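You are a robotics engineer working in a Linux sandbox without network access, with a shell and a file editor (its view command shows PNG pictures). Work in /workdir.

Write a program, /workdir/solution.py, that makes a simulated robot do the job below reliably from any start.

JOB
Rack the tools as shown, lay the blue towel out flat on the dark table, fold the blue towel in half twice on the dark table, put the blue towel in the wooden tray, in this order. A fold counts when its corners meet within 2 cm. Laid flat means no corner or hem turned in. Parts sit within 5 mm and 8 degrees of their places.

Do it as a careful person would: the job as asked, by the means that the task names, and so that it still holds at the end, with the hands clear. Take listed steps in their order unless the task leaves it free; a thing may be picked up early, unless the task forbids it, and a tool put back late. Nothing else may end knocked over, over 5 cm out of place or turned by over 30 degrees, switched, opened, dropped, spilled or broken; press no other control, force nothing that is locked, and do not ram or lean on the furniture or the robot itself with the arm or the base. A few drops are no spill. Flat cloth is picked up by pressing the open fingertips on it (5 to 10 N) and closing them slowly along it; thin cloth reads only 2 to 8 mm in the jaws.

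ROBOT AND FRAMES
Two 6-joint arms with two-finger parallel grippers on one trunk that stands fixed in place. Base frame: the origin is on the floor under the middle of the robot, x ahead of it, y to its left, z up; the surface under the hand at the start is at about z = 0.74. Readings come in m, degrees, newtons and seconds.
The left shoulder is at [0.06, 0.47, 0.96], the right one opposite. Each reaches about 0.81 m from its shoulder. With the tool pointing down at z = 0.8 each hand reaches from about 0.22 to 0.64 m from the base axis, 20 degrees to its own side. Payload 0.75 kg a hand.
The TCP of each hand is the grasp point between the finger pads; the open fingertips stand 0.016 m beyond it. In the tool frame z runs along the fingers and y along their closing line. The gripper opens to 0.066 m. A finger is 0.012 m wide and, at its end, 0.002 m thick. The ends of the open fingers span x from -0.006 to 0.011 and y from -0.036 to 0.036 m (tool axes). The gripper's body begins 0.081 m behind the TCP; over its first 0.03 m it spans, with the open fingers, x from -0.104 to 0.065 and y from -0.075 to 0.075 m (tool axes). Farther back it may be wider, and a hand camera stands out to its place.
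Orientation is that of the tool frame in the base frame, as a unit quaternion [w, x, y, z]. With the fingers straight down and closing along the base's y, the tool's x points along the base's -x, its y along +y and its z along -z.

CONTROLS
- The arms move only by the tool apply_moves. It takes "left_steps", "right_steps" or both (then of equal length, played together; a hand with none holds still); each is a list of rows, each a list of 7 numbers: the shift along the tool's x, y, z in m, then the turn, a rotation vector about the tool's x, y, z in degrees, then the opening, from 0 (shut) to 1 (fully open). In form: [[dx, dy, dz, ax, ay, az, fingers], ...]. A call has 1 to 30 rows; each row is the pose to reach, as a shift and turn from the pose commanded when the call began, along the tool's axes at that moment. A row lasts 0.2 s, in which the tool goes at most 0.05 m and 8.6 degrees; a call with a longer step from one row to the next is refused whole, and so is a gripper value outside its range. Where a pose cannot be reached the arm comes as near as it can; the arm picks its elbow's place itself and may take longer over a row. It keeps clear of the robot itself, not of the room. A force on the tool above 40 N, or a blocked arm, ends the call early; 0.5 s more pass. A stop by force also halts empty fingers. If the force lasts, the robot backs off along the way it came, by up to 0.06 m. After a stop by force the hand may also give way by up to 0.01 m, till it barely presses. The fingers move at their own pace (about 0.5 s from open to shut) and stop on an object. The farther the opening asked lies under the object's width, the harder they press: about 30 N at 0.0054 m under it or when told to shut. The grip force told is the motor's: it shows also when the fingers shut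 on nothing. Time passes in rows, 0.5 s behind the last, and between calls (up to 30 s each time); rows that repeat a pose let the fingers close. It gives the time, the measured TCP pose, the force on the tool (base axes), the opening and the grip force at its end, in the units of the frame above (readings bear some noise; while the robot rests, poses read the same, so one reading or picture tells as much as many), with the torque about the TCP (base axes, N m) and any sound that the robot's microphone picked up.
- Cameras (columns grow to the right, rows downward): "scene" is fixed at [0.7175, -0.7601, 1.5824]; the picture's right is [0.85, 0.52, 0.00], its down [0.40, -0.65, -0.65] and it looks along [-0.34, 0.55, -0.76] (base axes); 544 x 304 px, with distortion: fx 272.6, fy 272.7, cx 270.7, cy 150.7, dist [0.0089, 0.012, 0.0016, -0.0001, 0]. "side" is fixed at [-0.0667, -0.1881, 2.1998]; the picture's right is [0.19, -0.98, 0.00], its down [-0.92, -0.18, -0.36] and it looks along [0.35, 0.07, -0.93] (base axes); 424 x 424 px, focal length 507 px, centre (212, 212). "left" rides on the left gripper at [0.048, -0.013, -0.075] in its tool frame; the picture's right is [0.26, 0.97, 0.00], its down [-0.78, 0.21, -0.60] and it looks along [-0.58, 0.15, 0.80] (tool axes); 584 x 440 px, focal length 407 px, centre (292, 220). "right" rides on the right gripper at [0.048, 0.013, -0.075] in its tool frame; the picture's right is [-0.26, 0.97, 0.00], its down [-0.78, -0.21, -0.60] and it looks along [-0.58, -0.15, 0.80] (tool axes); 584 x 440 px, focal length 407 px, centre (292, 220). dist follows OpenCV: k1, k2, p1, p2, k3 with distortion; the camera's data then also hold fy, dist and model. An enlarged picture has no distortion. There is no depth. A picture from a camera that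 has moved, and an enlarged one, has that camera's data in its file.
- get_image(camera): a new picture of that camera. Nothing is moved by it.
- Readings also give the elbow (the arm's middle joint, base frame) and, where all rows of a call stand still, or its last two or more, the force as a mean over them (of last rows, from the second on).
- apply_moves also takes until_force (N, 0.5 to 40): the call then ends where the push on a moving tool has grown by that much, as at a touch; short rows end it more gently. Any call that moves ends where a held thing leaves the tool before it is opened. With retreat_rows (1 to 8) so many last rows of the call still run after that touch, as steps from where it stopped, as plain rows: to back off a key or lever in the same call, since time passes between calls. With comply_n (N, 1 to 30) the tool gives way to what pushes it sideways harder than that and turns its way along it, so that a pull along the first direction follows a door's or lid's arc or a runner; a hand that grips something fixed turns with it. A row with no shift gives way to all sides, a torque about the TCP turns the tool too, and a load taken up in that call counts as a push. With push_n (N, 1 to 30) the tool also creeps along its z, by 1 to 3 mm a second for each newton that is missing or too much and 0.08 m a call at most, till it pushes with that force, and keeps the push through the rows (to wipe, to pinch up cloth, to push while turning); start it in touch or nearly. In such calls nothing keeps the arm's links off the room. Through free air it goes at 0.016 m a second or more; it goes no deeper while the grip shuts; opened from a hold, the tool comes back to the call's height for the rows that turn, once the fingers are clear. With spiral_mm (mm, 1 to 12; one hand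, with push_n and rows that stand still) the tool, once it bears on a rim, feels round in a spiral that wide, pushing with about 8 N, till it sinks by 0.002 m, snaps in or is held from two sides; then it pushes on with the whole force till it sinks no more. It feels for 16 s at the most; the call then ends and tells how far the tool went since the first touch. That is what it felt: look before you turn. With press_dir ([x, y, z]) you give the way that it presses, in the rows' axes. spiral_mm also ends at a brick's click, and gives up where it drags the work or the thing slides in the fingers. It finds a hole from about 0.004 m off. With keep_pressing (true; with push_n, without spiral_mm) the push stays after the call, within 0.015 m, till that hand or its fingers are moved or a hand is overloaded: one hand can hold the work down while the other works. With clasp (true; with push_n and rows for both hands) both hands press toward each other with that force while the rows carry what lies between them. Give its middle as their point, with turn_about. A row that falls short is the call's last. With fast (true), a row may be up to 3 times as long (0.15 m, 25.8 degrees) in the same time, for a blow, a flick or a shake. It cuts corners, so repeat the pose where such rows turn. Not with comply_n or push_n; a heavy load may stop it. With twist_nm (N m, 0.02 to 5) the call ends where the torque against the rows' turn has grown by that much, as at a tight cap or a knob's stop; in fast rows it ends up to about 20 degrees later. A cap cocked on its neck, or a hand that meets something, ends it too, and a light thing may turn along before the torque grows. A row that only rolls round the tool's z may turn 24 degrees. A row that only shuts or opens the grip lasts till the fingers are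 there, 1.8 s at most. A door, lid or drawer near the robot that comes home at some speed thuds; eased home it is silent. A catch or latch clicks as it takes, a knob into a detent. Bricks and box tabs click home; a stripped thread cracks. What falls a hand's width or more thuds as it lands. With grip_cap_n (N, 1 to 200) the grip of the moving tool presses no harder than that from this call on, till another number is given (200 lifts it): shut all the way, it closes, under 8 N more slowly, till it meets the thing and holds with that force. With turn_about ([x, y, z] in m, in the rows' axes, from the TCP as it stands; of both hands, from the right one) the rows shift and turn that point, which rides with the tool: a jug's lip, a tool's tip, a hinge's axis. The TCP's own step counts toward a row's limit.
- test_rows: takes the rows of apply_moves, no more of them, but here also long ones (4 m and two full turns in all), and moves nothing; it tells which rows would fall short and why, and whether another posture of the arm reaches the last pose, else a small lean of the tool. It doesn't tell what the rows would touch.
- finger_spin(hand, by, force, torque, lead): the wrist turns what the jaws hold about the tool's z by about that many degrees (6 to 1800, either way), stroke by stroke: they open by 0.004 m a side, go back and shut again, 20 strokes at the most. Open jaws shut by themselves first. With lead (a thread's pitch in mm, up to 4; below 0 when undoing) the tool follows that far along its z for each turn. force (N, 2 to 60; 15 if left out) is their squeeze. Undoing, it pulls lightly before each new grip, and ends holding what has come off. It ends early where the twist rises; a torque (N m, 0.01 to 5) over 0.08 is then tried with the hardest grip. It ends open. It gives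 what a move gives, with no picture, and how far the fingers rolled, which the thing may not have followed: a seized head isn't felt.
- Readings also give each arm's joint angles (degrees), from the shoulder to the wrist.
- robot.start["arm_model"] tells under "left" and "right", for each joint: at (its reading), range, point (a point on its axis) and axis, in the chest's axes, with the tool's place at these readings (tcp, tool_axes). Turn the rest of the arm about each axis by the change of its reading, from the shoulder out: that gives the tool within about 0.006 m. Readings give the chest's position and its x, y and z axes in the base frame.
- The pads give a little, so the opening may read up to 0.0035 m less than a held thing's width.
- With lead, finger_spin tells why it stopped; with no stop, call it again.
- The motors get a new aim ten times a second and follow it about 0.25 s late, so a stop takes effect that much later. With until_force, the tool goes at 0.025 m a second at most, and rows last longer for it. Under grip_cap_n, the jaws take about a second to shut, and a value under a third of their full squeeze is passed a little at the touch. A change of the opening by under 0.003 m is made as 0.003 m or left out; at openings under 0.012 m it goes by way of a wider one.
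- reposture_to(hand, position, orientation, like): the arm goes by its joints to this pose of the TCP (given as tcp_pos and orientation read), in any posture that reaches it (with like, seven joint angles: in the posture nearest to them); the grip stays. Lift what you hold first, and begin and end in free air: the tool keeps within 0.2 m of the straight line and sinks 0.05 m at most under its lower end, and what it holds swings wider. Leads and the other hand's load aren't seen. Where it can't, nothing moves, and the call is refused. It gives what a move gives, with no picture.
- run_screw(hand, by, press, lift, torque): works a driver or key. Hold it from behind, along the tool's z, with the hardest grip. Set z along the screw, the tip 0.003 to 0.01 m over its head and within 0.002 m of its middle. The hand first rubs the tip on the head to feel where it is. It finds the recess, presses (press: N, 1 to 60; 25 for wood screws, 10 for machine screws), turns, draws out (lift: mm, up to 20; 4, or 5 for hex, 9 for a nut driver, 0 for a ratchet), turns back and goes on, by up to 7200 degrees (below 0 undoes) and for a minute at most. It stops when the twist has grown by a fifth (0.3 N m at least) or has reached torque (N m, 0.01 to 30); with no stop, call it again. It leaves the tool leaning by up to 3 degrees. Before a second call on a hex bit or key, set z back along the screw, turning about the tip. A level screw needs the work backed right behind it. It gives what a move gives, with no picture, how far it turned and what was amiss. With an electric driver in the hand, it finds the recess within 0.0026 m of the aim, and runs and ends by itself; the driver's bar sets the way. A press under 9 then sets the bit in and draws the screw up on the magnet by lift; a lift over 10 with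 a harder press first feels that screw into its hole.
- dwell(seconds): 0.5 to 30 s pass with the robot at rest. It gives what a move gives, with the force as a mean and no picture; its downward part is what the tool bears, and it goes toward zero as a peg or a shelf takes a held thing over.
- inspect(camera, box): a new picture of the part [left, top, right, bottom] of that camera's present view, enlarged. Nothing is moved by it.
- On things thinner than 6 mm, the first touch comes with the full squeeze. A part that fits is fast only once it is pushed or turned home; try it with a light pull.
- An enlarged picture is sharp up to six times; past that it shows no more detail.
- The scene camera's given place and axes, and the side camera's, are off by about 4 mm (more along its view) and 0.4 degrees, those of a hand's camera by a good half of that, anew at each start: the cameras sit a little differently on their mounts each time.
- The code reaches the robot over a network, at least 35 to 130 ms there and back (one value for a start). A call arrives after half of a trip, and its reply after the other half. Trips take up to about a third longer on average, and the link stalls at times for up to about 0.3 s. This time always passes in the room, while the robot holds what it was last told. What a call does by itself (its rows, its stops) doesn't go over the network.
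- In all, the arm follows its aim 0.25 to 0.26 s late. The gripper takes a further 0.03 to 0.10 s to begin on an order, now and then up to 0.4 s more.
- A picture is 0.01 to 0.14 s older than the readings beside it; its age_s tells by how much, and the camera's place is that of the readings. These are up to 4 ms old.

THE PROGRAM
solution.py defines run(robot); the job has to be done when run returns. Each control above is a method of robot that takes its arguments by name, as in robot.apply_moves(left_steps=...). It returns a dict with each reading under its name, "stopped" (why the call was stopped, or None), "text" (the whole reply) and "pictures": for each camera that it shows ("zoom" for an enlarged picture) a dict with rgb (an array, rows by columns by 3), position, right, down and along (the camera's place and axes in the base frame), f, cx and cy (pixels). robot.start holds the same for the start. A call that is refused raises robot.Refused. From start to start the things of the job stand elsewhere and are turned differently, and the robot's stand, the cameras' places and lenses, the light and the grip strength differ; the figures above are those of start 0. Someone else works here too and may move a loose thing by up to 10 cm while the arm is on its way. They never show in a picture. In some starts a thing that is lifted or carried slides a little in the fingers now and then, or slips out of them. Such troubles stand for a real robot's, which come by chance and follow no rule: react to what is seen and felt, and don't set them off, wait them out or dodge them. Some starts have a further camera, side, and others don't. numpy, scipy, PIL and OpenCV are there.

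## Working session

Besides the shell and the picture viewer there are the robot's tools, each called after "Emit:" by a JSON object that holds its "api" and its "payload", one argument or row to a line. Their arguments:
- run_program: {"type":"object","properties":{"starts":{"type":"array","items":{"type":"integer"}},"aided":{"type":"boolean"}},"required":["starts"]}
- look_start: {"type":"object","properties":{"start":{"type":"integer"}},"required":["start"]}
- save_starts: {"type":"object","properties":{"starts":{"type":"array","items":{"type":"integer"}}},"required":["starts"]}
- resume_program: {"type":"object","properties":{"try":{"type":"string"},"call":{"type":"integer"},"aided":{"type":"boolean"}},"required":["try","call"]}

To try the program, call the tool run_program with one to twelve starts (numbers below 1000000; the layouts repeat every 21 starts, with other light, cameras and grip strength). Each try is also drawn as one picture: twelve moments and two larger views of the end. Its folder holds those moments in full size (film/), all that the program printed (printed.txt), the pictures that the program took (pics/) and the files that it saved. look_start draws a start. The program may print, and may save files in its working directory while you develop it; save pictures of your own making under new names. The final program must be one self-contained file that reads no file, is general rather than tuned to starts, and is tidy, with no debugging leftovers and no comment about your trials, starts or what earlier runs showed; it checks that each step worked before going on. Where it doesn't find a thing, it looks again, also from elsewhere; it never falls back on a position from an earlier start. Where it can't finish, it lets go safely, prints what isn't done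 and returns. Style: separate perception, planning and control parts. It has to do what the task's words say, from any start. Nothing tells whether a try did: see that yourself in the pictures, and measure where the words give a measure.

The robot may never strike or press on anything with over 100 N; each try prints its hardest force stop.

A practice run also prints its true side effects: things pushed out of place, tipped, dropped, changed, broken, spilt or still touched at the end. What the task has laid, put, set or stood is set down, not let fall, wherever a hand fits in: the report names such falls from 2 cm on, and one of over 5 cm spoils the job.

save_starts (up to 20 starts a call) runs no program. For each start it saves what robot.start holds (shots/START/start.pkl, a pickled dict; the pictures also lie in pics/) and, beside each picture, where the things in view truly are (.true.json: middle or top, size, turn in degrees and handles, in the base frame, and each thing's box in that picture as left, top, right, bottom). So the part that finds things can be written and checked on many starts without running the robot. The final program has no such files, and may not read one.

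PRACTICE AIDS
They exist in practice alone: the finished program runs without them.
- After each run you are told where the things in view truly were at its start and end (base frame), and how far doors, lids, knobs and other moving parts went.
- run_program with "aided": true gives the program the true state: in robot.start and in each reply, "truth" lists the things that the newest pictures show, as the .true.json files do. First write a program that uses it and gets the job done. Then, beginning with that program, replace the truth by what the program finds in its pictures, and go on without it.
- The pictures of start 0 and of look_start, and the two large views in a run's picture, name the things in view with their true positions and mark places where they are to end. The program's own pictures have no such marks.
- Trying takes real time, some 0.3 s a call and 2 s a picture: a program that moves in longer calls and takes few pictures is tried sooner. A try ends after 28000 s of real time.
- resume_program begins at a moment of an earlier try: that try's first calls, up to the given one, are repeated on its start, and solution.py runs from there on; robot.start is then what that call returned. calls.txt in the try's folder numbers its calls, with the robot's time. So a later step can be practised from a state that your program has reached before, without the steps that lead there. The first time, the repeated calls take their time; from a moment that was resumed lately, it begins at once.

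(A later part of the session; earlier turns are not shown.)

```bash
cd /workdir; cat src/h_towel_plan.py; cat src/z_job.py; cat exp/cl10.py exp/j1.py exp/f14.py
```

```text
# ======================================================================================
# Planning: where and how to work the towel
# ======================================================================================

PINCH_OPENING = 0.056
PACKET_LEAN = 11.0  # of the hand that turns up the second fold, toward its outer finger
# Its way in that, and in wiping the fold down again: how far outside the edge the fingers' middle is, the outer tip's height, and the opening.
TURN_UP = ((-0.026, 0.0, 0.066), (-0.031, -0.001, 0.048), (-0.041, 0.018, 0.040), (-0.056, 0.030, 0.036), (-0.060, 0.005, 0.036), (-0.049, 0.008, 0.014))
WIPE_DOWN = ((-0.022, 0.005, 0.060), (0.015, 0.005, 0.060))
PACKET_READING = (0.0034, 0.0095)  # of jaws that hold all layers of the folded towel by their faces
RIDGE_READING = 0.003  # the least with both layers of the strip's ridge in them
FIRST_FOLD_X = 0.445
# The way of the hand that lays the folded towel in the tray: how far beyond the tray's middle, and how high.
TRAY_PATH = ((-0.25, 0.21), (-0.20, 0.165), (-0.12, 0.09), (-0.05, 0.05), (0.058, 0.028))
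CLOTH_SQUEEZE, PACKET_SQUEEZE = 15.0, 22.0
TIP_DEPTH = 0.040  # from a tip of the cloth to the middle of a pinch that closes toward it
SIDE_INSET, HEM_INSET = 0.022, 0.036  # from the short and the long edge to the middle of a pinch at a true corner
FINGER_HALF_WIDTH = 0.005
FOLD_INSET, OPEN_INSET = 0.012, 0.018  # from the strip's closed and its open edge to the pinches that make the second fold
RIDGE_DRAWS = (0.040, 0.032, 0.024)  # so far the pinch at the closed edge is drawn outward, which raises the ridge at the open one
RIDGE_LIFT, RIDGE_GRIPS = 0.018, (0.013, 0.008, 0.004)  # heights of that pinch meanwhile, and of the tries to take the ridge
TOP_SHORTER = (0.0035, 0.002)  # each fold lies so far from the middle, toward the half that comes to lie on top
TILT_CREEP = 0.00012  # for each degree of tilt, pressed fingers end so much farther out
BEFORE_TABLE = TABLE_FRONT - 0.04  # cloth that hangs here is wiped straight by the table's edge as it is drawn on
AHEAD, LEFTWARD = np.eye(2)

# A posture on the cloth, and the side (along the tool's y) of the inner finger.
Pinch = namedtuple("Pinch", "posture inner cost")
# The yaws of the hands that hold the cloth, the way from the right one to the left, how far the cloth hangs down,
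# and whether the two tips of each hand are to stay level.
Hang = namedtuple("Hang", "yaws apart drop upright")


def beyond_reach(planner, places, reach):
    return np.maximum(length(places - planner.model.shoulder[:2]) - reach, 0.0)


def plan_lane(planners, room):
    """A free strip along which the right hand can draw out the towel: where its tip is to end, and the direction."""
    x, y, angle = options(np.arange(0.33, 0.44, 0.01), np.arange(-0.12, 0.20, 0.01), np.arange(-60.0, -19.0, 5.0))
    tip, way = np.stack([x, y], -1), direction(angle)
    entry = tip - way * ((x - BEFORE_TABLE) / way[:, 0])[:, None]
    strip = entry[:, None] + np.linspace(0.0, 1.0, 14)[:, None] * (tip + 0.39 * way - entry)[:, None]
    cost = np.maximum(0.10 - room.distance(at_height(strip, TABLE_Z), ["base plate"]), 0.0).max(-1)
    cost += 2.0 * (beyond_reach(planners["right"], entry, 0.70) + beyond_reach(planners["right"], strip[:, -1], 0.66)
                   + beyond_reach(planners["left"], tip + 0.06 * way, 0.58))
    best = np.argmin(cost + 0.01 * np.abs(angle + 45.0) / 20 + 0.05 * length(tip - [0.36, 0.04]))
    return tip[best], way[best]


def plan_spot(planners, room):
    """Middle of the place for the flat towel, whose long edges run along the table's front edge."""
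    centre = np.stack(options(np.arange(0.405, 0.426, 0.005), np.arange(-0.20, 0.16, 0.005)), -1)
    half = np.array([TOWEL_SHORT, TOWEL_LONG]) / 2
    cost = 2.0 * room.crowding(centre - 0.02 * AHEAD, half + 0.02 * AHEAD, 0.04) + 0.4 * room.crowding(centre, half, 0.10)
    for hand in HANDS:
        hold = centre + (half - 0.025) * [1.0, SIDE[hand]]
        cost += (beyond_reach(planners[hand], hold, 0.56) / 0.15) ** 2 + 0.5 * room.crowding(hold, 0.0, 0.10, over=0.85)
    return centre[np.argmin(cost + 0.2 * length(centre - [0.42, -0.02]) + 25.0 * np.maximum(0.415 - centre[:, 0], 0.0))]


def plan_run(planners, room, y):
    """How far out the hanging towel may touch down, to be drawn toward the robot from there."""
    x = np.arange(0.50, 0.605, 0.01)
    middle = np.stack([x, 0 * x + y], -1)
    cost = np.maximum.accumulate(room.crowding(middle, (0.01, TOWEL_LONG / 2), 0.04))
    cost += sum(3.0 * beyond_reach(planners[hand], middle + SIDE[hand] * 0.16 * LEFTWARD, 0.65) for hand in HANDS)
    return x[np.argmin(cost - x)]


def ridge_choices(planner, place, along, slack):
    """Postures for a pinch that raises a ridge about along this way, with the lower corners of the fingers at the place."""
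    flip, off, tilt = options((0.0, 180.0), np.unique(np.linspace(-slack, slack, 5)), np.arange(-45.0, 46.0, 3.0))
    yaw = bearing(along) + flip + off
    poses = tool_at(at_height(place - TILT_CREEP * tilt[:, None] * direction(yaw), CLOTH_Z), attitude(yaw, tilt))
    poses = Pose(poses.p - poses.R[..., 0] * FINGER_HALF_WIDTH * np.clip(tilt / 4, -1.0, 1.0)[:, None], poses.R)
    ranking = planner.ranked(poses, (tilt / 30) ** 2 + np.abs(off) / 8, gap=0.006, most=100, opening=PINCH_OPENING, touch_table=True, other=False)
    return [Pinch(choice.posture, 1.0, choice.cost) for choice in ranking]


def plan_ridge(planners, closed, opened):
    """For pinches at these places of the strip: the hand for the closed side, its draw, and a Pinch for each hand after the draw."""
    along = unit(closed - opened)
    for draw in along * np.array(RIDGE_DRAWS)[:, None]:
        plans = [(far, draw, choose_together(planners, {far: ridge_choices(planners[far], closed + draw, along, 0.0),
                                                        OTHER[far]: ridge_choices(planners[OTHER[far]], opened + draw, along, 24.0)}, 0.024)) for far in HANDS]
        if any(plan[2] for plan in plans):
            return min((plan for plan in plans if plan[2]), key=lambda plan: sum(pinch.cost for pinch in plan[2].values()))
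    raise Trouble("the strip's middle is out of reach")


def pinch_choices(planner, places, inward, cost=0.0, later_turn=0.0, slack=25.0, anchored=False, onward=0.0, z=CLOTH_Z, **how):
    """Postures for a pinch at one of the places that closes about along the inward way, the best first.

    The fingers start either side of the place and meet there; if anchored, they meet where the inner one starts.
    The hand has to be able to go on by the onward shift.
    """
    places, inward = np.atleast_2d(places), np.atleast_2d(inward)
    index, flip, off, tilt = options(np.arange(len(places)), (-90.0, 90.0), np.unique(np.linspace(-slack, slack, 11)), np.arange(-24.0, 43.0, 6.0))
    closing = bearing(inward)[index] + off
    follow = direction(closing) * anchored * PINCH_OPENING / 2 + onward
    creep = direction(closing + flip) * TILT_CREEP * tilt[:, None]
    poses = tool_at(at_height(places[index] - creep, z), attitude(closing + flip, tilt))
    roll = wrap(closing + flip - planner.model.heading(places[index]))
    cost = (np.broadcast_to(cost, len(places))[index] + np.abs(off) / 20 + np.abs(tilt) / 30 + np.abs(roll) / 200
            + np.maximum(np.maximum(np.abs(roll), np.abs(roll + later_turn)) - 110.0, 0.0) / 20)
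    fine = planner.usable(Pose(poses.p + at_height(follow, 0.0), poses.R))[1] > 0
    fine &= places[index, 0] - np.abs(direction(closing)[:, 0]) * PINCH_OPENING / 2 > TABLE_FRONT + 0.008
    return [Pinch(choice.posture, -np.sign(flip[choice.index]), choice.cost)
            for choice in planner.ranked(poses, np.where(fine, cost, np.inf), gap=0.006, most=40, opening=PINCH_OPENING, touch_table=True, **how)]


def grip_at(corner):
    """Place and inward way of a pinch at this end of a long edge. It closes along the short edge, so that this hangs straight."""
    short_edge = across(corner.long_edge) * np.sign(across(corner.long_edge) @ corner.inward)
    return corner.place + SIDE_INSET * corner.long_edge + HEM_INSET * short_edge, short_edge


def plan_pinches(planners, places, **how):
    """A Pinch for each hand at its (places, inward ways[, cost, later turn]), or None."""
    return choose_together(planners, {hand: pinch_choices(planners[hand], *place, **how) for hand, place in places.items()})


def packet_pose(axes, edge, outward, floor, outside, height, opening):
    """The tool's pose at one station of its way round the folded towel's edge; the fingers' lean is taken into account."""
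    return tool_at(at_height(edge + outside * outward, floor + height + opening / 2 * np.sin(np.radians(PACKET_LEAN))), axes)


def plan_packet_grip(planner, edge, outward):
    """A leaning Pinch across this edge from which the hand can go all the way round it; None if there is none."""
    lean = turn(2, bearing(outward)) @ turn(1, PACKET_LEAN) @ turn(2, -bearing(outward))
    for pinch in pinch_choices(planner, edge + TURN_UP[0][0] * outward, -outward, slack=0.0, other=False):
        axes = lean @ planner.model.forward(pinch.posture).R
        postures, ease = zip(*(planner.usable(packet_pose(axes, edge, outward, CLOTH_Z, *station)) for station in TURN_UP))
        if min(ease) > 3.0:
            return {planner.arm.hand: pinch._replace(posture=postures[0])}
    return None


def hold_choices(planner, place, yaw, like, slack, upright, roll):
    """Postures with the fingertips at the place, at about this yaw and much like the posture given.

    If upright, both tips are level. The wrist rolls no farther than so much, since a full turn would twist the cloth.
    """
    axes = planner.model.forward(like).R
    pointing = turn(2, upright * (yaw - yaw_of(axes))) @ axes[:, 2]
    off, toward, angle = options(np.linspace(-slack, slack, 7), (0.0, 180.0) if upright else np.arange(-80.0, 81.0, 20.0), np.arange(0.0, 100.0, 6.0))
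    poses = tool_at(place, tipped(yaw + off, toward + (yaw + off if upright else planner.model.heading(place)), angle))
    cost = np.abs(off) / 15 + angle / 40 + length(poses.R[:, :, 2] - pointing) * 2.0
    cost[np.abs(planner.model.inverse(poses)[:, 5] - like[5]) > roll] = np.inf
    return planner.ranked(poses, cost, gap=0.005, most=60, touch_table=True, other=False)


def plan_holds(planners, places, yaws, like, upright=False):
    """Postures in which the hands hold the cloth at these places, much like the postures given."""
    for gap, *how in ((0.024, 10.0, upright, 220.0), (0.016, 10.0, False, 220.0), (0.012, 60.0, False, 220.0), (0.012, 60.0, False, 360.0)):
        found = choose_together(planners, {hand: hold_choices(planners[hand], places[hand], yaw, like[hand], *how) for hand, yaw in yaws.items()}, gap)
        if found is not None:
            return {hand: choice.posture for hand, choice in found.items()}
    note("no hold", places, yaws)  #DEV
    raise Trouble("the arms cannot hold the towel there")


def carrying_paths(planners, starts, goals, splits=2):
    """Paths for the hands that hold the cloth. The distance between two hands changes evenly, and the arms keep apart."""
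    models = {hand: planners[hand].model for hand in goals}
    paths = {hand: models[hand].glide(starts[hand], goal) for hand, goal in goals.items()}
    if len(goals) == 1:
        return paths
    t, half = np.linspace(0.0, 1.0, PATH_POINTS)[:, None], PATH_POINTS // 2
    tools = {hand: models[hand].forward(paths[hand]) for hand in HANDS}
    left, right = (tools[hand].p + tools[hand].R @ FINGERTIP for hand in HANDS)
    span = unit(left - right) * ((1 - t) * length(left[0] - right[0]) + t * length(left[-1] - right[-1]))
    tips = {hand: (left + right + SIDE[hand] * span) / 2 for hand in HANDS}
    paths = {hand: models[hand].glide(starts[hand], goals[hand], tips[hand] - tools[hand].R @ FINGERTIP) for hand in HANDS}
    gaps = planners["left"].gap_to_other(paths["left"], paths["right"])
    if not splits or gaps.min() > min(gaps[0], gaps[-1], 0.014) - 0.002:
        return paths
    halfway = plan_holds(planners, {hand: tips[hand][half] for hand in HANDS}, {hand: yaw_of(tools[hand].R[half]) for hand in HANDS},
                         {hand: paths[hand][half] for hand in HANDS})
    first, second = (carrying_paths(planners, *ends, splits - 1) for ends in ((starts, halfway), (halfway, goals)))
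    return {hand: np.concatenate([first[hand], second[hand][1:]])[::2] for hand in HANDS}


def plan_packet(planners, room):
    """Where the middle of the second fold is to lie, for the right hand to take the folded towel from there."""
    fold = np.stack(options([0.485], np.arange(-0.10, 0.06, 0.005)), -1)
    cost = room.crowding(fold - 0.13 * AHEAD, (0.13, 0.075), 0.04)
    return fold[np.argmin(cost + (beyond_reach(planners["right"], fold, 0.57) / 0.10) ** 2 + 0.5 * np.abs(fold[:, 1]))]


# ======================================================================================
# The job
# ======================================================================================

class Job:
    """The steps in their order; each begins only when the one before it is seen to hold."""

    def __init__(self, robot):
        self.body = Body(robot)
        robot.body = self.body; cv2.setNumThreads(1)  #DEV
        self.things = Things(self.body)
        self.racking, self.towel = Racking(self.body, self.things), TowelWork(self.body, self.things)

    def look_round(self):
        views = survey(self.body)
        pickle.dump({h: self.body.models[h].errors for h in HANDS}, open('/workdir/cal/%s.pkl' % hashlib_key(None), 'wb'))  #DEV
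        self.racking.note_rests()
        self.towel.note_place(views)
        if "stand" in self.things.search(list(SHAPES), views):
            raise Trouble("the tool stand is not found")

    def work(self):
        self.look_round()
        for name in PARTS:
            self.racking.rack(name)
        note('RACKED', *[seated(self.body, n) for n in PARTS])  #DEV
        self.towel.fold_and_store()

    def clear_hands(self):
        """Put down whatever is still held, and take the hands away."""
        with suppress(Slip, Trouble):
            self.racking.free_hand()
        with suppress(Slip, Trouble):
            self.towel.set_down()
        with suppress(Trouble):
            self.towel.park(*HANDS)

    def undone(self):
        return ["rack the " + name for name in PARTS if name not in self.racking.racked] + list(TOWEL_STEPS[self.towel.done:])


def run(robot):
    job = Job(robot)
    try:
        job.work()
    except Trouble as trouble:
        print("Stopped:", trouble)
    finally:
        job.clear_hands()
        print("Not done: " + "; ".join(job.undone()) if job.undone() else "The job is done.")
TMAX=640
def main(robot):
    b,_=boot(robot);T=true_room(b,robot);X=Things(b);W=TowelWork(b,X);W.place=np.array(T['blue towel']['centre'][:2])
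    t=T['wooden tray'];b.room.solids.pop('wooden tray');X.put('tray',Pose(at_height(t['centre'],TABLE_Z),turn(2,t['yaw'])))
    if int(hashlib_key(robot))%21==14: remove(b,T,'shaker cap',np.array([.5,.52]))
    v=variant();VAR.update(tent=.015,over=.006,leeway=.006);VAR.update([{},dict(tent=.022,over=.009)][v%2]);note(VAR)
    while 1: W.fold_and_store();note('DONE')
TMAX=1250
def main(robot):
    job=Job(robot)
    job.look_round()
    for name in PARTS:
        try: job.racking.rack(name)
        except Trouble as e:
            note('FAIL',name,e);job.clear_hands()
            if name in STACK: break
    job.body.look('scene');note('RACKED', *[seated(job.body, n) for n in PARTS])
    job.towel.fold_and_store();note('DONE')
    job.clear_hands();print(job.undone())
TMAX=520
def main(robot):
    b,_=boot(robot);T=true_room(b,robot);X=Things(b);W=TowelWork(b,X);W.place=np.array(T['blue towel']['centre'][:2])
    t=T['wooden tray'];b.room.solids.pop('wooden tray');X.put('tray',Pose(at_height(t['centre'],TABLE_Z),turn(2,t['yaw'])))
    W.made=2;W.fold_and_store();note('DONE')
```

```bash
cd /workdir; for s in 100 106; do echo "== $s"; grep -nE "MAP|STAGE|FLAT|RACKED|hems|tip |LOST|no pinch|no hold|pulled|Trouble" runs/068_start$s/o.txt | cut -c1-210 | sed -n '1,60p'; done
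```

```text
== 100
283:[370 380s] RACKED [ 0.3 -1.4] foot 0.748 tilt 0 [ 0.3 -1.4] foot 0.838 tilt 0 [ 0.3 -1.4] foot 0.872 tilt 0 [-0.6  1.5] foot 0.748 tilt 0 [-0.   0.9] foot 0.748 tilt 0 [1.3 0.9] foot 0.779 tilt 0 yaw 0
284:[374 388s] MAP 2 share 0.207 misfit 0.0481 un 17.62 [0.2038 0.1362] [np.float64(0.9), np.float64(2.7), np.float64(3.3), np.float64(2.3), np.float64(5.7), np.float64(1.7)] [ 650 -424  741] [ 744 -362  743] [
285:[374 388s] STAGE 0 0 [0.2038 0.1362] misfit 0.1752 D01 113 D23 200 D03 94 D12 53 max 203
288:[392 426s] tip Corner(place=array([ 0.2695, -0.1321]), inward=array([1.    , 0.0088]), long_edge=array([0.7841, 0.6207]), flaw=np.float64(2.028219028889027)) 0.3898355283958757 [ 338 -130  759] [ 283 -125  
293:[417 470s] MAP 2 share 0.396 misfit 0.1139 un 13.41 [0.3348 0.2314] [np.float64(2.1), np.float64(0.3), np.float64(1.4), np.float64(1.4), np.float64(1.8), np.float64(3.2)] [513  52 763] [516 107 741] [ 376 -
294:[417 470s] hems [(np.float64(0.2994526438703649), [(array([ 0.3559, -0.1415]), np.float64(0.27032809721849044)), (array([0.5983, 0.0344]), 2.0)]), (np.float64(0.28460683762180805), [(array([ 0.3559, -0.1415
303:[455 528s] pulled {'left': (np.float64(0.14), np.float64(-0.02174999999999994)), 'right': (np.float64(0.10300000000000009), np.float64(-0.02974999999999994))} [299  41 741] [483  84 741] [ 559 -266  741] [ 
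304:[464 542s] MAP 3 share 0.910 misfit 0.0441 un 2.85 [0.3763 0.2783] [np.float64(1.0), np.float64(0.4), np.float64(0.3), np.float64(0.7)] [298  41 741] [487  88 741] [ 555 -275  741] [ 293 -318  741] open 0.9
305:[471 553s] pulled {'left': (np.float64(0.06400000000000006), np.float64(0.006000000000000057)), 'right': (np.float64(0.02), np.float64(-0.001999999999999943))} [317  64 741] [554  79 741] [ 571 -273  741] [
306:[480 567s] MAP 3 share 0.959 misfit 0.0286 un 1.84 [0.3833 0.2798] [np.float64(0.9), np.float64(0.3), np.float64(1.1), np.float64(0.6)] [317  64 741] [552  85 741] [ 568 -286  741] [ 303 -296  741] open 0.9
307:[480 567s] hems [(np.float64(0.36334798484649855), [(array([ 0.2928, -0.2957]), np.float64(0.8922298834337427)), (array([0.3071, 0.0674]), np.float64(1.0762250388361312))]), (np.float64(0.37427965046685585)
319:[533 647s] pulled {'left': (np.float64(0.10000000000000009), np.float64(0.002250000000000082)), 'right': (np.float64(0.10150000000000009), np.float64(-0.005749999999999918))} [269  85 741] [543  93 741] [ 5
320:[542 661s] MAP 3 share 0.994 misfit 0.0077 un 0.50 [0.3816 0.2813] [np.float64(0.4), np.float64(0.3), np.float64(0.3), np.float64(0.6)] [269  85 741] [542  98 741] [ 559 -276  741] [ 285 -287  741] open 1.0
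321:[542 661s] FLAT
329:[570 704s] MAP 3 share 0.502 misfit 0.0166 un 11.06 [0.378 0.156] [np.float64(0.5), np.float64(0.3), np.float64(0.3), np.float64(0.3), np.float64(4.7)] [295  91 743] [298  91 742] [ 302 -284  741] [ 302 -28
330:[570 704s] STAGE 2 0 [0.378 0.156] misfit 0.0166 D01 3 D23 3 D03 373 D12 375 max 375
331:[570 704s] hems [(np.float64(0.3750558854623949), [(array([ 0.4323, -0.2866]), np.float64(0.30079067128626824)), (array([0.4314, 0.0885]), np.float64(0.48786500949901623))]), (np.float64(0.37733297273480787
338:[611 768s] MAP 4 share 0.473 misfit 0.0913 un 11.71 [0.3702 0.2134] [np.float64(0.3), np.float64(0.3), np.float64(0.4), np.float64(6.5), np.float64(10.2)] [250  88 694] [451   7 741] [ 266 -274  741] [ 230 
339:[611 768s] no pinch plan
340:[619 786s] MAP 4 share 0.471 misfit 0.0898 un 11.75 [0.3697 0.2115] [np.float64(0.4), np.float64(0.3), np.float64(0.3)] [250  88 694] [451   7 741] [ 266 -274  741] [ 230 -267  708] open 0.51
341:[619 786s] hems [(np.float64(0.38418662134633796), [(array([ 0.3201, -0.2892]), np.float64(0.28865300699013224)), (array([0.2439, 0.0873]), 2.0)]), (np.float64(0.3165684022359151), [(array([ 0.3201, -0.2892
344:[638 824s] tip Corner(place=array([0.3995, 0.012 ]), inward=array([ 0.5437, -0.8393]), long_edge=array([ 0.9998, -0.0198]), flaw=np.float64(2.810784430230018)) 0.32963035232970195 [405  20 744] [424  37 741
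347:[657 864s] tip Corner(place=array([0.4115, 0.0248]), inward=array([ 0.3076, -0.9515]), long_edge=array([ 0.8841, -0.4673]), flaw=np.float64(0.6896948276154465)) 0.3316018719785918 [ 679 -204  741] [ 666 -21
350:[677 906s] tip Corner(place=array([0.4074, 0.025 ]), inward=array([ 0.2657, -0.9641]), long_edge=array([ 0.8597, -0.5108]), flaw=np.float64(0.5156104663133879)) 0.3333297679871448 [412  28 746] [369 -39 755
356:[706 958s] MAP 3 share 0.645 misfit 0.0575 un 7.90 [0.346  0.2362] [np.float64(0.3), np.float64(1.2), np.float64(1.2), np.float64(9.0), np.float64(2.4)] [298  59 741] [470  88 765] [ 539 -149  741] [ 421 -2
357:[706 958s] hems [(np.float64(0.31862127618789887), [(array([0.2939, 0.0547]), np.float64(0.31529327983447025)), (array([ 0.3589, -0.2577]), 2.0)]), (np.float64(0.32160223879817756), [(array([ 0.5585, -0.235
367:[748 1024s] MAP 4 share 0.531 misfit 0.0435 un 10.43 [0.3735 0.1725] [np.float64(3.1), np.float64(0.3), np.float64(0.6), np.float64(1.1), np.float64(23.9)] [394  69 746] [286  59 743] [ 279 -265  748] [ 371
368:[755 1039s] pulled {'left': (np.float64(0.14), np.float64(0.010500000000000061)), 'right': (np.float64(0.14), np.float64(0.002500000000000061))} [532  76 746] [422  67 743] [ 408 -253  748] [ 505 -255  763]
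369:[764 1052s] MAP 3 share 0.571 misfit 0.0491 un 9.54 [0.3762 0.1896] [np.float64(2.1), np.float64(0.5), np.float64(0.6), np.float64(0.8), np.float64(16.0), np.float64(3.0)] [531  75 747] [421  68 743] [ 408 
370:[764 1052s] hems [(np.float64(0.34605316166834055), [(array([0.533 , 0.0669]), np.float64(0.4856511748571726)), (array([ 0.4946, -0.277 ]), 2.0)]), (np.float64(0.28433271550389216), [(array([0.533 , 0.0669]
376:[793 1107s] MAP 2 share 0.139 misfit 0.0286 un 19.13 [0.1378 0.1374] [np.float64(2.5), np.float64(2.4), np.float64(2.9), np.float64(1.8), np.float64(2.3), np.float64(1.7), np.float64(4.7), np.float64(2.2)] 
379:[811 1145s] tip Corner(place=array([ 0.5225, -0.045 ]), inward=array([ 0.3036, -0.9528]), long_edge=array([-0.2076, -0.9782]), flaw=np.float64(1.7010126751943555)) 0.20173850721541978 [ 601 -251  754] [ 546
382:[833 1196s] tip Corner(place=array([ 0.2862, -0.0282]), inward=array([ 0.7326, -0.6807]), long_edge=array([0.9993, 0.0373]), flaw=np.float64(0.3632015724126908)) 0.40333810278071475 [292 -26 741] [357 -47 7
== 106
219:[288 329s] RACKED [1.6 1.8] foot 0.748 tilt 0 [1.6 1.8] foot 0.838 tilt 0 [1.6 1.8] foot 0.872 tilt 0 [-1.1  1. ] foot 0.748 tilt 0 [ 1.3 -0.6] foot 0.748 tilt 0 [2.1 0. ] foot 0.779 tilt 0 yaw 0
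220:[292 337s] MAP 2 share 0.215 misfit 0.0403 un 17.45 [0.2276 0.1472] [np.float64(4.4), np.float64(4.0), np.float64(0.5), np.float64(3.2), np.float64(1.9), np.float64(2.6), np.float64(2.2)] [ 661 -399  741] [
221:[292 337s] STAGE 0 0 [0.2276 0.1472] misfit 0.1514 D01 111 D23 209 D03 119 D12 86 max 224
224:[308 373s] tip Corner(place=array([0.3345, 0.0063]), inward=array([ 0.6544, -0.7562]), long_edge=array([ 0.9987, -0.0501]), flaw=np.float64(0.34245067784239996)) 0.382382994884029 [ 332 -110  761] [335   7 
229:[336 426s] MAP 3 share 0.593 misfit 0.1266 un 9.05 [0.3902 0.2613] [np.float64(2.2), np.float64(0.3), np.float64(2.0), np.float64(1.7), np.float64(1.9), np.float64(2.8)] [277  93 741] [520 205 741] [356 -85
230:[336 426s] hems [(np.float64(0.37605920681259103), [(array([0.2785, 0.0913]), np.float64(0.2823625689323246)), (array([ 0.5221, -0.1963]), 2.0)]), (np.float64(0.32629124465347614), [(array([0.2785, 0.0913])
238:[373 487s] pulled {'left': (np.float64(0.10350000000000004), np.float64(0.024000000000000184)), 'right': (np.float64(0.14), np.float64(0.016000000000000184))} [256 206 741] [530 194 743] [ 454 -135  740] [ 
239:[382 502s] MAP 3 share 0.933 misfit 0.0459 un 2.96 [0.375 0.282] [np.float64(0.3), np.float64(1.5), np.float64(1.1)] [255 206 741] [526 199 742] [ 453 -143  741] [ 262 -164  741] open 0.96
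240:[389 516s] pulled {'left': (np.float64(0.02), np.float64(0.006750000000000197)), 'right': (np.float64(0.0465000000000001), np.float64(-0.0012499999999998034))} [276 198 741] [552 192 741] [ 500 -134  740] [
241:[398 531s] MAP 3 share 0.920 misfit 0.0347 un 2.24 [0.3773 0.277 ] [np.float64(0.4), np.float64(0.4), np.float64(0.9), np.float64(1.0)] [276 197 741] [549 198 741] [ 498 -145  741] [ 306 -172  741] open 0.9
242:[398 531s] hems [(np.float64(0.36926188564075224), [(array([0.2779, 0.1956]), np.float64(0.37391932183418736)), (array([ 0.3088, -0.1724]), np.float64(0.43268564826297196))]), (np.float64(0.3588410833149676
250:[434 588s] pulled {'left': (np.float64(0.10650000000000004), np.float64(0.01575000000000026)), 'right': (np.float64(0.09750000000000009), np.float64(0.00775000000000026))} [255 206 741] [527 205 743] [ 534 
251:[443 602s] MAP 3 share 0.984 misfit 0.0114 un 0.74 [0.378 0.282] [np.float64(0.5), np.float64(0.3), np.float64(0.4), np.float64(0.9)] [255 206 741] [523 207 743] [ 531 -165  741] [ 258 -166  741] open 1.0
252:[443 602s] FLAT
260:[472 646s] MAP 3 share 0.500 misfit 0.0194 un 11.10 [0.378  0.1568] [np.float64(0.3), np.float64(0.2), np.float64(0.3), np.float64(0.3), np.float64(3.4)] [287 209 743] [292 206 741] [ 291 -168  741] [ 289 -
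261:[472 646s] STAGE 2 0 [0.378  0.1568] misfit 0.0194 D01 6 D23 5 D03 373 D12 374 max 377
262:[472 646s] hems [(np.float64(0.3738548384651788), [(array([0.4302, 0.2066]), np.float64(0.30792407117924797)), (array([ 0.4288, -0.1673]), np.float64(0.3080463072122547))]), (np.float64(0.3768682974712895),
268:[504 705s] MAP 3 share 0.160 misfit 0.0250 un 18.67 [0.1729 0.1209] [np.float64(2.1), np.float64(1.4), np.float64(2.2), np.float64(2.0), np.float64(1.6)] [439 -57 742] [436 -49 741] [436 -38 743] [417 -42 7
271:[520 742s] tip Corner(place=array([ 0.545, -0.072]), inward=array([ 0.3624, -0.932 ]), long_edge=array([ 0.9568, -0.2908]), flaw=np.float64(2.354236310624618)) 0.17921509030726063 [ 560 -103  743] [545 -68 
274:[539 787s] tip Corner(place=array([0.439 , 0.0431]), inward=array([ 0.7775, -0.6289]), long_edge=array([-0.2476, -0.9689]), flaw=np.float64(3.2029449884870895)) 0.3341400110436264 [ 633 -246  741] [ 653 -24
277:[561 836s] tip Corner(place=array([0.4295, 0.0165]), inward=array([ 0.7387, -0.674 ]), long_edge=array([-0.2473, -0.9689]), flaw=np.float64(3.3237675817891263)) 0.32116588544761315 [417 -73 741] [531  11 74
283:[588 894s] MAP 2 share 0.402 misfit 0.1123 un 13.30 [0.3524 0.2054] [np.float64(0.6), np.float64(0.3), np.float64(2.3), np.float64(1.6)] [342 122 741] [499 159 741] [ 544 -151  756] [ 510 -121  771] open 0.
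284:[588 894s] hems [(np.float64(0.3460797408509902), [(array([ 0.5613, -0.1581]), np.float64(0.5668739796472959)), (array([0.5481, 0.1877]), 2.0)])]
291:[617 947s] MAP 2 share 0.193 misfit 0.0508 un 17.92 [0.177  0.1533] [np.float64(1.9), np.float64(1.7), np.float64(2.4), np.float64(2.7), np.float64(2.9), np.float64(2.4), np.float64(3.0)] [376 -81 741] [486
294:[636 985s] tip Corner(place=array([0.4788, 0.0565]), inward=array([ 0.7276, -0.686 ]), long_edge=array([ 0.9963, -0.0864]), flaw=np.float64(2.010797453271089)) 0.32571838452206003 [ 623 -200  741] [499 -97 
297:[655 1028s] tip Corner(place=array([0.3487, 0.0264]), inward=array([ 0.5654, -0.8248]), long_edge=array([ 0.9858, -0.1682]), flaw=np.float64(0.3714233475568572)) 0.3827306496528495 [345  -4 756] [388 -22 74
302:[685 1091s] MAP 4 share 0.552 misfit 0.1252 un 9.94 [0.4222 0.2484] [np.float64(0.3), np.float64(2.2), np.float64(2.0), np.float64(2.2), np.float64(3.4)] [529 230 757] [293 111 741] [ 495 -170  743] [331 -5
303:[685 1091s] hems [(np.float64(0.37197491850379266), [(array([0.2947, 0.11  ]), np.float64(0.2995254550761279)), (array([ 0.4903, -0.2076]), 2.0)])]
311:[722 1152s] pulled {'left': (np.float64(0.09600000000000009), np.float64(-0.008999999999999845)), 'right': (np.float64(0.14), np.float64(-0.016999999999999845))} [533 189 741] [267 227 742] [ 241 -139  722]
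312:[731 1165s] MAP 3 share 0.907 misfit 0.0267 un 2.06 [0.372  0.2884] [np.float64(0.4), np.float64(0.5), np.float64(0.4), np.float64(0.8), np.float64(3.0), np.float64(3.2)] [534 191 741] [267 227 742] [ 243 -
313:[738 1176s] pulled {'left': (np.float64(0.02), np.float64(0.006750000000000141)), 'right': (np.float64(0.051000000000000045), np.float64(-0.0012499999999998589))} [557 182 741] [282 216 742] [ 273 -158  741
314:[747 1191s] MAP 3 share 0.910 misfit 0.0249 un 2.00 [0.3745 0.2819] [np.float64(0.7), np.float64(0.4), np.float64(0.9), np.float64(0.3), np.float64(32.1)] [554 189 741] [282 216 742] [ 273 -158  741] [ 524 
315:[747 1191s] hems [(np.float64(0.3444573755774035), [(array([ 0.5319, -0.1534]), np.float64(0.6690229920542724)), (array([0.543 , 0.1909]), np.float64(0.9354657943874011))]), (np.float64(0.3758330020207895),
323:[784 1250s] pulled {'left': (np.float64(0.09750000000000009), np.float64(-0.0007499999999997543)), 'right': (np.float64(0.09900000000000009), np.float64(-0.008749999999999755))} [534 200 741] [256 200 742] 
```

```bash
cd /workdir; cat exp/dev.py exp/dev2.py exp/dev3.py; cat tools/story.py | head -40; cat tools/top.py; cat tools/cz.py
```

```text
import pickle, time, os, sys, traceback
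np.set_printoptions(precision=4,suppress=True,linewidth=200)
class Spy:
    def __init__(s,robot):
        s.r=robot;s.start=robot.start;s.Refused=robot.Refused;s.truth={};s.body=None
        if robot.start.get('t',1)>0:
            z=pickle.load(open('/workdir/cal/start%s.pkl'%hashlib_key(robot),'rb')) if os.path.exists('/workdir/cal/start%s.pkl'%hashlib_key(robot)) else pickle.load(open('/workdir/shots/%s/start.pkl'%hashlib_key(robot),'rb'))
            s.start={**z,**robot.start,'pictures':z['pictures'],'arm_model':z['arm_model']}
        elif int(hashlib_key(robot))>39: pickle.dump(dict(robot.start),open('/workdir/cal/start%s.pkl'%hashlib_key(robot),'wb'))
        s.f=open('log.stream','wb');s.n=0;s.t=robot.start.get('t',0);s.rec('start',{},s.start,0)
    def rec(s,name,k,r,w):
        d=dict(r);d['pictures']={c:{a:(cv2.imencode('.png',v)[1] if a=='rgb' else v) for a,v in p.items()} for c,p in r.get('pictures',{}).items()};d['wall']=w
        if s.body: d['errors']={h:m.errors.copy() for h,m in s.body.models.items()}
        for t in r.get('truth') or []: s.truth[t['name']+('T' if 'top' in t else '')]=t
        s.t=r.get('t',s.t)
        pickle.dump((name,k,d),s.f);s.f.flush()
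    def __getattr__(s,name):
        def f(**k):
            if s.t>globals().get('TMAX',1e9): raise SystemExit('time cap')
            t=time.time();r=getattr(s.r,name)(**k);s.n+=1;s.rec(name,k,r,time.time()-t)
            ex={a:b for a,b in r.items() if not a.startswith(('left_','right_','chest','truth','text','pictures','taken','stops so','stopped in')) and 'joints allow' not in a and a!='t' and b}
            if ex: note('   !',ex)
            return r
        return f
_F=None;SPY=None
def note(*a):
    global _F
    if _F is None: _F=open('o.txt','w')
    print(f'[{SPY.n} {SPY.t:.0f}s]' if SPY else '',*a,file=_F,flush=True)
def show(b,h,tag=''):
    a=b.arms[h];note(tag,h,'pos',(a.pose.p*1e3).round(1),'lag',((a.pose.p-a.aim.p)*1e3).round(1),'F',a.force.round(1),'w',a.width,b.reply[h+'_finger_force'])
def run(robot):
    global SPY
    SPY=Spy(robot);t=time.time();c=time.process_time()
    try: main(SPY)
    except SystemExit as e: note(e)
    except BaseException: note(traceback.format_exc());print(traceback.format_exc()[-200:])
    print('wall %.0f cpu %.0f'%(time.time()-t,time.process_time()-c))
def boot(robot):
    b=Body(robot);robot.body=b;cv2.setNumThreads(1)
    f='/workdir/cal/%s.pkl'%hashlib_key(robot)
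    if robot.start['t']>0:
        for h,e in pickle.load(open(f,'rb')).items(): b.models[h].errors=e
        for h in HANDS:
            b.arms[h].command_known=False
            if b.arms[h].width<.015: b.arms[h].grip=0
        return b,None
    if os.path.exists(f) and not globals().get('SURVEY_ALWAYS'):
        for h,e in pickle.load(open(f,'rb')).items(): b.models[h].errors=e
        return b,None
    views=survey(b);note('matches',*[b.models[h].errors.round(3) for h in HANDS])
    pickle.dump({h:b.models[h].errors for h in HANDS},open(f,'wb'))
    return b,views
def hashlib_key(robot): return os.path.basename(os.getcwd()).split('start')[1].split('_')[0]
def true_room(b,robot):
    import sys;sys.path.insert(0,'/workdir/tools');from lay import things
    T=things(int(hashlib_key(robot))%21);T.update(things(int(hashlib_key(robot))%21+21) if int(hashlib_key(robot))%21<19 else {})
    for n,t in T.items():
        if 'size' in t and 'centre' in t:
            s=t['size'];b.room.solids[n]=[Solid(t['centre'],t['foot_top_z'][1],(0,0),0,s[0]/2) if s[0]==s[1] else Solid(t['centre'],t['foot_top_z'][1],(s[0]/2,s[1]/2),t['yaw'])]
    t=T['wooden tray'];b.room.solids['wooden tray']=solids_of(SHAPES['tray'],Pose(at_height(t['centre'],TABLE_Z),turn(2,t['yaw'])))
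    return T
def corners(robot): return ' '.join(str(c) for c in (np.array(robot.truth['blue towel']['own_corners'])*1000).round().astype(int))+' open %s'%robot.truth['blue towel']['lies_open'] if 'blue towel' in robot.truth else ''
def plan_pinch(pl,*a,**k):
    c=pinch_choices(pl,*a,**k);return (0,c[0]) if c else None
def tc(robot,k=None):
    c=np.array(robot.truth['blue towel']['own_corners']);return c if k is None else c[k]
def snap(b,h,tag=''):
    b.look(h);note(tag,'w %.4f'%b.arms[h].width,'F',b.arms[h].force.round(0),'tip',(b.arms[h].fingertip*1e3).round(0),corners(b.robot))
def ramp(b,grips,step=.005,hold=0):
    n=max(int(np.ceil(max(abs(b.arms[h].grip-g) for h,g in grips.items())/step)),1)
    qv=np.outer(np.arange(n+hold)%2,np.eye(6)[5])*0.8
    b.play({h:b.arms[h].command+qv for h in grips},{h:np.append(np.linspace(b.arms[h].grip,g,n+1)[1:],[g]*hold) for h,g in grips.items()})
def down(b,h,place,closing,opening,depth=-.005,slack=10):
    f=plan_pinch(b.planners[h],place,direction(closing),slack=slack,other=False);t=b.models[h].forward(f[1].posture)
    b.travel({h:b.models[h].inverse(raised(t,.06))},hold=1,grips={h:opening},gap=.015)
    for z in (.025,.008,depth): b.settle({h:raised(t,z)})
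    return t
def move(b,h,d,speed=.06,**k):
    a=b.arms[h].aim;b.shift({h:Pose(a.p+np.array(d),a.R)},speed,1,**k)
def variant():
    import fcntl
    with open('/workdir/exp/counter','r+') as f:
        fcntl.flock(f,fcntl.LOCK_EX);n=int(f.read() or 0);f.seek(0);f.write(str(n+1));f.truncate()
    note('variant',n);print('variant',n);return n
def remove(b,T,name,to,h='left'):
    t=T[name];c=np.array(t['centre']);b.room.solids.pop(name)
    f=plan_pinch(b.planners[h],c[:2],direction(0.),slack=90.,z=c[2]-.005,other=False);p=b.models[h].forward(f[1].posture)
    b.travel({h:b.models[h].inverse(raised(p,.09))},hold=1,grips={h:.066},gap=.015);b.settle({h:p});b.set_grips({h:0.});b.lift([h],.15)
    q=Pose(at_height(to,p.p[2]+.01),p.R);b.travel({h:b.models[h].inverse(raised(q,.12))},gap=.01);b.settle({h:q});b.set_grips({h:.066});b.lift([h],.15)
def shove(b,T,name,d,h='left'):
    t=T[name];c=np.array(t['centre']);b.room.solids.pop(name)
    f=plan_pinch(b.planners[h],c[:2],direction(0.),slack=90.,z=t['foot_top_z'][1],other=False);p=b.models[h].forward(f[1].posture)
    b.travel({h:b.models[h].inverse(raised(p,.05))},hold=1,grips={h:.02},gap=.015);b.settle({h:raised(p,.01)});b.settle({h:raised(p,-.006)});move(b,h,d);b.lift([h],.1)
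def edge_pinch(b,W,h,edge,way,d=.036,out=.012,L=5.,F=8.,an=1):
    a=b.arms[h];op=d+out
    f=plan_pinch(b.planners[h],edge+(d-op/2)*way,way,slack=0.,other=False);t=b.models[h].forward(f[1].posture);s=f[1].inner;W.inner[h]=s
    t=raised(tool_at(t.p+t.R@FINGERTIP,t.R@turn(0,-s*L)),op/2*abs(np.sin(np.radians(L)))-.002)
    b.travel({h:b.models[h].inverse(raised(t,.035))},hold=1,grips={h:op},gap=.005)
    for z in (.01,-.001): b.settle({h:raised(t,z)})
    b.press([h],F,4);l0=s*np.degrees(np.arcsin(a.pose.R[2,1]));b.look(h)
    W.work_fingers([h],np.append(np.linspace(op,0,9)[1:],[0.]*3),F,an,grip_cap_n=15);b.look(h)
    note('edge %.1f/%.0f'%(a.width*1e3,a.squeeze),'lean %.1f'%l0,'tip',(a.fingertip*1e3).round(),'off %.0f'%((a.fingertip[:2]-edge)@way*1e3),corners(b.robot))
VAR={}
def spread_of(robot):
    c=tc(robot);return 'D01 %.0f D23 %.0f D03 %.0f D12 %.0f max %.0f'%(*[1e3*length(c[i]-c[j]) for i,j in ((0,1),(2,3),(0,3),(1,2))],1e3*length(c[:,None]-c).max())
def tray_of(T):
    t=T['wooden tray'];return Rectangle(np.array(t['centre'][:2]),turn(2,t['yaw'])[:2,:2].T,0)
NAMES={'stand':'tool stand','shaker':'small shaker','strainer':'strainer top','jigger':'copper jigger','muddler':'walnut muddler','spoon':'short bar spoon','cap':'shaker cap','tray':'wooden tray','leaflet':'leaflet'}
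def miss(b,h,t,tag=''):
    a=b.arms[h];note('  miss',((a.pose.p-t.p)*1e3).round(1),to_rotvec(a.pose.R@t.R.T).round(1),'F',a.force.round(0),tag)
def told(b,name,pose):
    t=b.robot.truth.get(NAMES[name])
    if not t: return ''
    mid=pose.p+pose.R@(UP*(SHAFT_Z-.001 if name=='spoon' else t['size'][2]/2 if name=='stand' else SHAPES[name].height/2))
    return 'est-true %s tilt %.1f/%s'%(((mid-t['centre'])*1e3).round(1),np.degrees(np.arccos(min(pose.R[2,2],1))),t.get('tilt'))
def seated(b,name):
    T=b.robot.truth;t=T.get(NAMES[name]);s=T.get('tool stand')
    if not(t and s): return ''
    d=(np.array(t['centre'])-s['centre'])@turn(2,s['yaw']);w=HOLES['shaker'][:2] if name in STACK else HOLES[name][:2] if name in HOLES else (0,FORK_Y)
    return '%s foot %.3f tilt %s%s'%(((d[:2]-w)*1e3).round(1),t['foot_top_z'][0],t.get('tilt'),' yaw %.0f'%wrap(t['yaw']-s['yaw']) if name=='spoon' else '')
def true_wall(b):
    import sys;sys.path.insert(0,'/workdir/tools');from lay import things
    b.room.wall_y=things(int(hashlib_key(None))%21)['dark tableT']['top'][1]+.74
def offset(b,name):
    T=b.robot.truth;t=T.get(NAMES[name]);s=T.get(NAMES[PARTS[name].support])
    if PARTS[name].support=='stand' or not(t and s): return seated(b,name)
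    return '%s foot %.3f tilt %s/%s'%(((np.array(t['centre'])-s['centre'])[:2]*1e3).round(1),t['foot_top_z'][0],t.get('tilt'),s.get('tilt'))
def foot_off(b,name):
    T=b.robot.truth;t=T.get(NAMES[name]);s=T.get(NAMES[PARTS[name].support])
    if not(t and s): return ''
    c=np.array(s['centre'])+(turn(2,s['yaw'])@at_height(HOLES[name][:2],0) if name in HOLES else 0)
    return 'TRUE %s tilt %s'%(((np.array(t['centre'])-c)[:2]*1e3).round(1),t.get('tilt'))

def corners_now(W,look=True):
    if look: W.body.look('scene')
    return corners(W.body.robot)
import sys,re,glob
# story.py run [starts]: one line a start
for d in sorted(glob.glob('/workdir/runs/%s_start*'%sys.argv[1]),key=lambda d:int(d.split('start')[1])):
    s=d.split('start')[1]
    if sys.argv[2:] and s not in sys.argv[2:]: continue
    out=[];last=''
    for l in open(d+'/o.txt'):
        m=re.match(r'\[(\d+) (\d+)s\] (.*)',l)
        if not m: continue
        n,t,x=m.groups()
        if x.startswith('MAP'): f=x.split();last='%s:%.0f'%(n,float(f[3])*100)+('/%s'%f[7] if float(f[3])>.88 else '');out.append(last)
        elif x.startswith('STAGE'):
            f=re.sub(r'[\[\]]',' ',x).split()
            if f[1]!='0': out.append('<%s>%s %.0fx%.0f %s>'%(f[1],f[2],float(f[3])*1e3,float(f[4])*1e3,'%s,%s'%(f[6],f[8]) if f[1]=='2' else 'max'+f[-1]))
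        elif x.startswith('tip'): out.append('t')
        elif x.startswith('hung 0'): out.append('H')
        elif x.startswith(('FLAT','DONE')): out.append(x.split()[0]+'@'+t)
        elif x.startswith(('LOST','TROUBLE','REFUSED','no pinch','no hold','Traceback','SLIP','FAIL')): out.append(x[:14].upper().replace(' ','_'))
        elif x.startswith('== RACK'): out.append(x.split()[2][:3])
    print(s,' '.join(out))
import sys
from lib import *
# top.py cols step radius run:calls
cols=int(sys.argv[1]);step=float(sys.argv[2]);rad=float(sys.argv[3]);ims=[];lab=[]
for a in sys.argv[4:]:
    run,calls=a.split(':');L,M,V=allviews(run)
    for g in calls.split(','):
        if g[0]=='m':
            k=int([l for l in open('/workdir/runs/%s/o.txt'%run) if l.startswith('[%s '%g[1:]) and 'MAP' in l][0].split()[3]);vs=[V[c] for c in sorted(V) if c<=int(g[1:])][-k:]
        elif '-' in g: a,b=g.split('-');vs=[V[c] for c in range(int(a),int(b or 9999)+1) if c in V]
        else: vs=[V[int(c)] for c in g.split('+')]
        t=[tr(v,'blue towel') for v in vs if tr(v,'blue towel')];t=t[-1] if t else None
        ch=Chart.around(t['centre'] if t else TowelMap(vs).centre,rad,step);P=ch.places();best=np.zeros(ch.shape);im=np.zeros(ch.shape+(3,),np.uint8)
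        for k,v in enumerate(vs):
            w=v.coverage(ch,.742,.4)/(.1+length(P-v.pose.p[:2]));m=w>best;im[m]=v.flatten(v.rgb,ch,.742)[m];best=np.maximum(best,w)
        im=up(im)
        for k,p in enumerate(t['own_corners'] if t else []):
            q=tuple(int(x) for x in (np.array(ch.shape)-1-ch.cell(np.array(p)))[::-1]);cv2.circle(im,q,3,(0,0,255),1);cv2.putText(im,f'{k}:{(p[2]-.74)*1e3:.0f}',(q[0]+5,q[1]),0,.4,(0,0,255),1)
        ims.append(im);lab.append(f"{run.split('start')[1]}:{g}")
mont(ims,'/workdir/view/a.png',cols,1,lab)
import sys
from lib import *
# cz.py cols radius run:call,call  -> crops round the towel in any camera
cols=int(sys.argv[1]);rad=float(sys.argv[2]);ims=[];lab=[]
for a in sys.argv[3:]:
    run,calls=a.split(':');L,M,V=allviews(run,HANDS+('scene','side'))
    for c in calls.split(','):
        v=V[int(c)];t=tr(v,'blue towel');p=np.array(t['centre']);px,d=v.project(p);h=v.K[0,0]*rad/d
        A=np.array([[200/h,0,200-px[0]*200/h],[0,200/h,200-px[1]*200/h]]);im=cv2.warpAffine(v.rgb[...,::-1].copy(),A,(400,400),flags=cv2.INTER_CUBIC)
        for k,q in enumerate(t['own_corners']):
            q=A@np.append(v.project(np.array(q))[0],1);cv2.putText(im,str(k),(int(q[0])-3,int(q[1])+3),0,.35,(0,0,255),1)
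        ims.append(im);lab.append(run.split('start')[1]+':'+c)
mont(ims,'/workdir/view/a.png',cols,1,lab)
```

```bash
cd /workdir; python3 tools/story.py 068; python3 tools/story.py 067 2>/dev/null; ls runs | cut -d_ -f1 | uniq -c | tail -25 | tr '\n' ' '
```

```text
100 sha str cap jig mud spo 374:21 t 417:40 H 464:91/2.85 480:96/1.84 H 542:99/0.50 FLAT@661 570:50 <2>0 378x156 0.0166,3> H 611:47 NO_PINCH_PLAN 619:47 t t t 706:64 H 748:53 764:57 H 793:14 t t
101 sha str cap jig mud spo 305:21 t 352:60 t LOST 388:29 t t 452:55 H 498:91/1.99 H 543:98/0.50 FLAT@787 572:50 <2>2 379x151 0.0137,3> 628:26 <3>3 199x147 max60> 660:26 <3>0 207x141 max66> t t t 746:43 H 775:13 t
102 sha str cap jig mud spo 260:24 t t 323:52 H 369:98/0.74 FLAT@490 397:49 <2>0 376x154 0.0174,4> H 442:99/0.68 FLAT@602 470:50 <2>2 378x146 0.0081,2> 509:26 <3>3 199x148 max9> 544:24 <4>4 190x142 max12> DONE@766
103 sha str SLIP_~~~~~~~~~ str cap jig mud spo 296:20 324:22 t t t 408:51 H 455:61 NO_PINCH_PLAN 461:61 t 505:48 H 550:98/0.62 FLAT@850 578:49 <2>2 382x146 0.0134,10> 616:31 <3>0 228x204 max172> t 659:51 H 704:96/1.16 720:96/1.10 H 765:98/0.45 FLAT@1236
104 sha str cap jig mud spo 242:22 t 286:60 322:57 H 368:85 384:86 H 429:100/0.72 FLAT@579 457:51 <2>0 382x157 0.0180,4> H 485:20 t t 552:53 H 597:99/0.70 FLAT@879 625:50 <2>2 381x150 0.0138,8> 662:26 <3>3 200x147 max12> 695:26 <3>3 201x149 max20> 726:26 <3>3 195x149 max28> 757:28 <3>0 214x167 max66> t t t
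105 sha str cap jig mud spo 291:22 t 335:56 H 383:98/1.09 H 431:99/0.97 FLAT@554 459:50 <2>2 378x152 0.0138,9> 500:26 <3>0 201x155 max15> t t t t 603:61 H 649:83 H 697:99/0.72 FLAT@1014 725:49 <2>2 379x145 0.0095,17> 765:25 <3>3 201x142 max50> 795:25 <3>3 200x142 max49> 824:26 <3>3 199x144 max48> 855:26 <3>0 208x140 max50>
106 sha str cap jig mud spo 292:22 t 336:59 H 382:93/2.96 398:92/2.24 H 443:98/0.74 FLAT@602 472:50 <2>0 378x157 0.0194,6> H 504:16 t t t 588:40 H 617:19 t t 685:55 H 731:91/2.06 747:91/2.00 H
107 sha str cap jig mud spo 324:20 t t 389:58 H 436:98/1.26 H 484:99/0.52 FLAT@631 512:50 <2>2 380x144 0.0087,9> 554:44 <2>0 340x148 0.0392,8> H 583:16 t t t 666:49 H 694:16 t t 760:53 H 807:98/0.48 FLAT@1217
108 sha str SLIP_~~~~~~~~~ str cap jig mud spo 271:20 t t 336:60 H 382:99/0.67 FLAT@510 410:50 <2>2 380x148 0.0103,3> 447:26 <3>3 198x146 max101> 479:25 <4>4 190x141 max26> DONE@665
109 sha str cap jig mud spo 268:19 t t 331:58 H 379:89/4.45 H 427:99/0.71 FLAT@589 455:50 <2>0 378x153 0.0153,4> H 484:19 t t t 567:45 603:45 H 636:16 t t t t 744:50 H
110 sha str cap jig mud spo 280:23 t 321:54 H 367:99/0.43 FLAT@467 395:50 <2>2 380x151 0.0120,4> 434:25 <3>0 202x149 max103> t t t 524:54 H 571:83 H 617:84 H 663:84 679:84 t t 743:57 H 788:98/1.14 H
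111 sha str cap jig mud spo 248:20 t 291:58 H 336:89/2.55 352:89/2.50 H 399:98/0.54 FLAT@548 427:49 <2>0 380x154 0.0183,3> H 455:16 t 505:56 H 553:93/1.77 571:98/0.82 FLAT@857 599:50 <2>2 381x152 0.0166,2> 641:26 <3>3 200x144 max12> 677:25 <4>4 190x140 max18> DONE@1032
98 12:50 <2>2 388x144 0.0113,7> 55:25 <3>3 200x144 max11> 91:24 <4>4 190x142 max6> DONE@377
      1 044      12 045       1 046       1 047       1 048       1 049      12 050      12 051       1 052       1 053       1 054       1 055       1 056       1 057       1 058       1 059       1 060       1 061       1 062       1 063       1 064       1 065       1 066       1 067      12 068 
```

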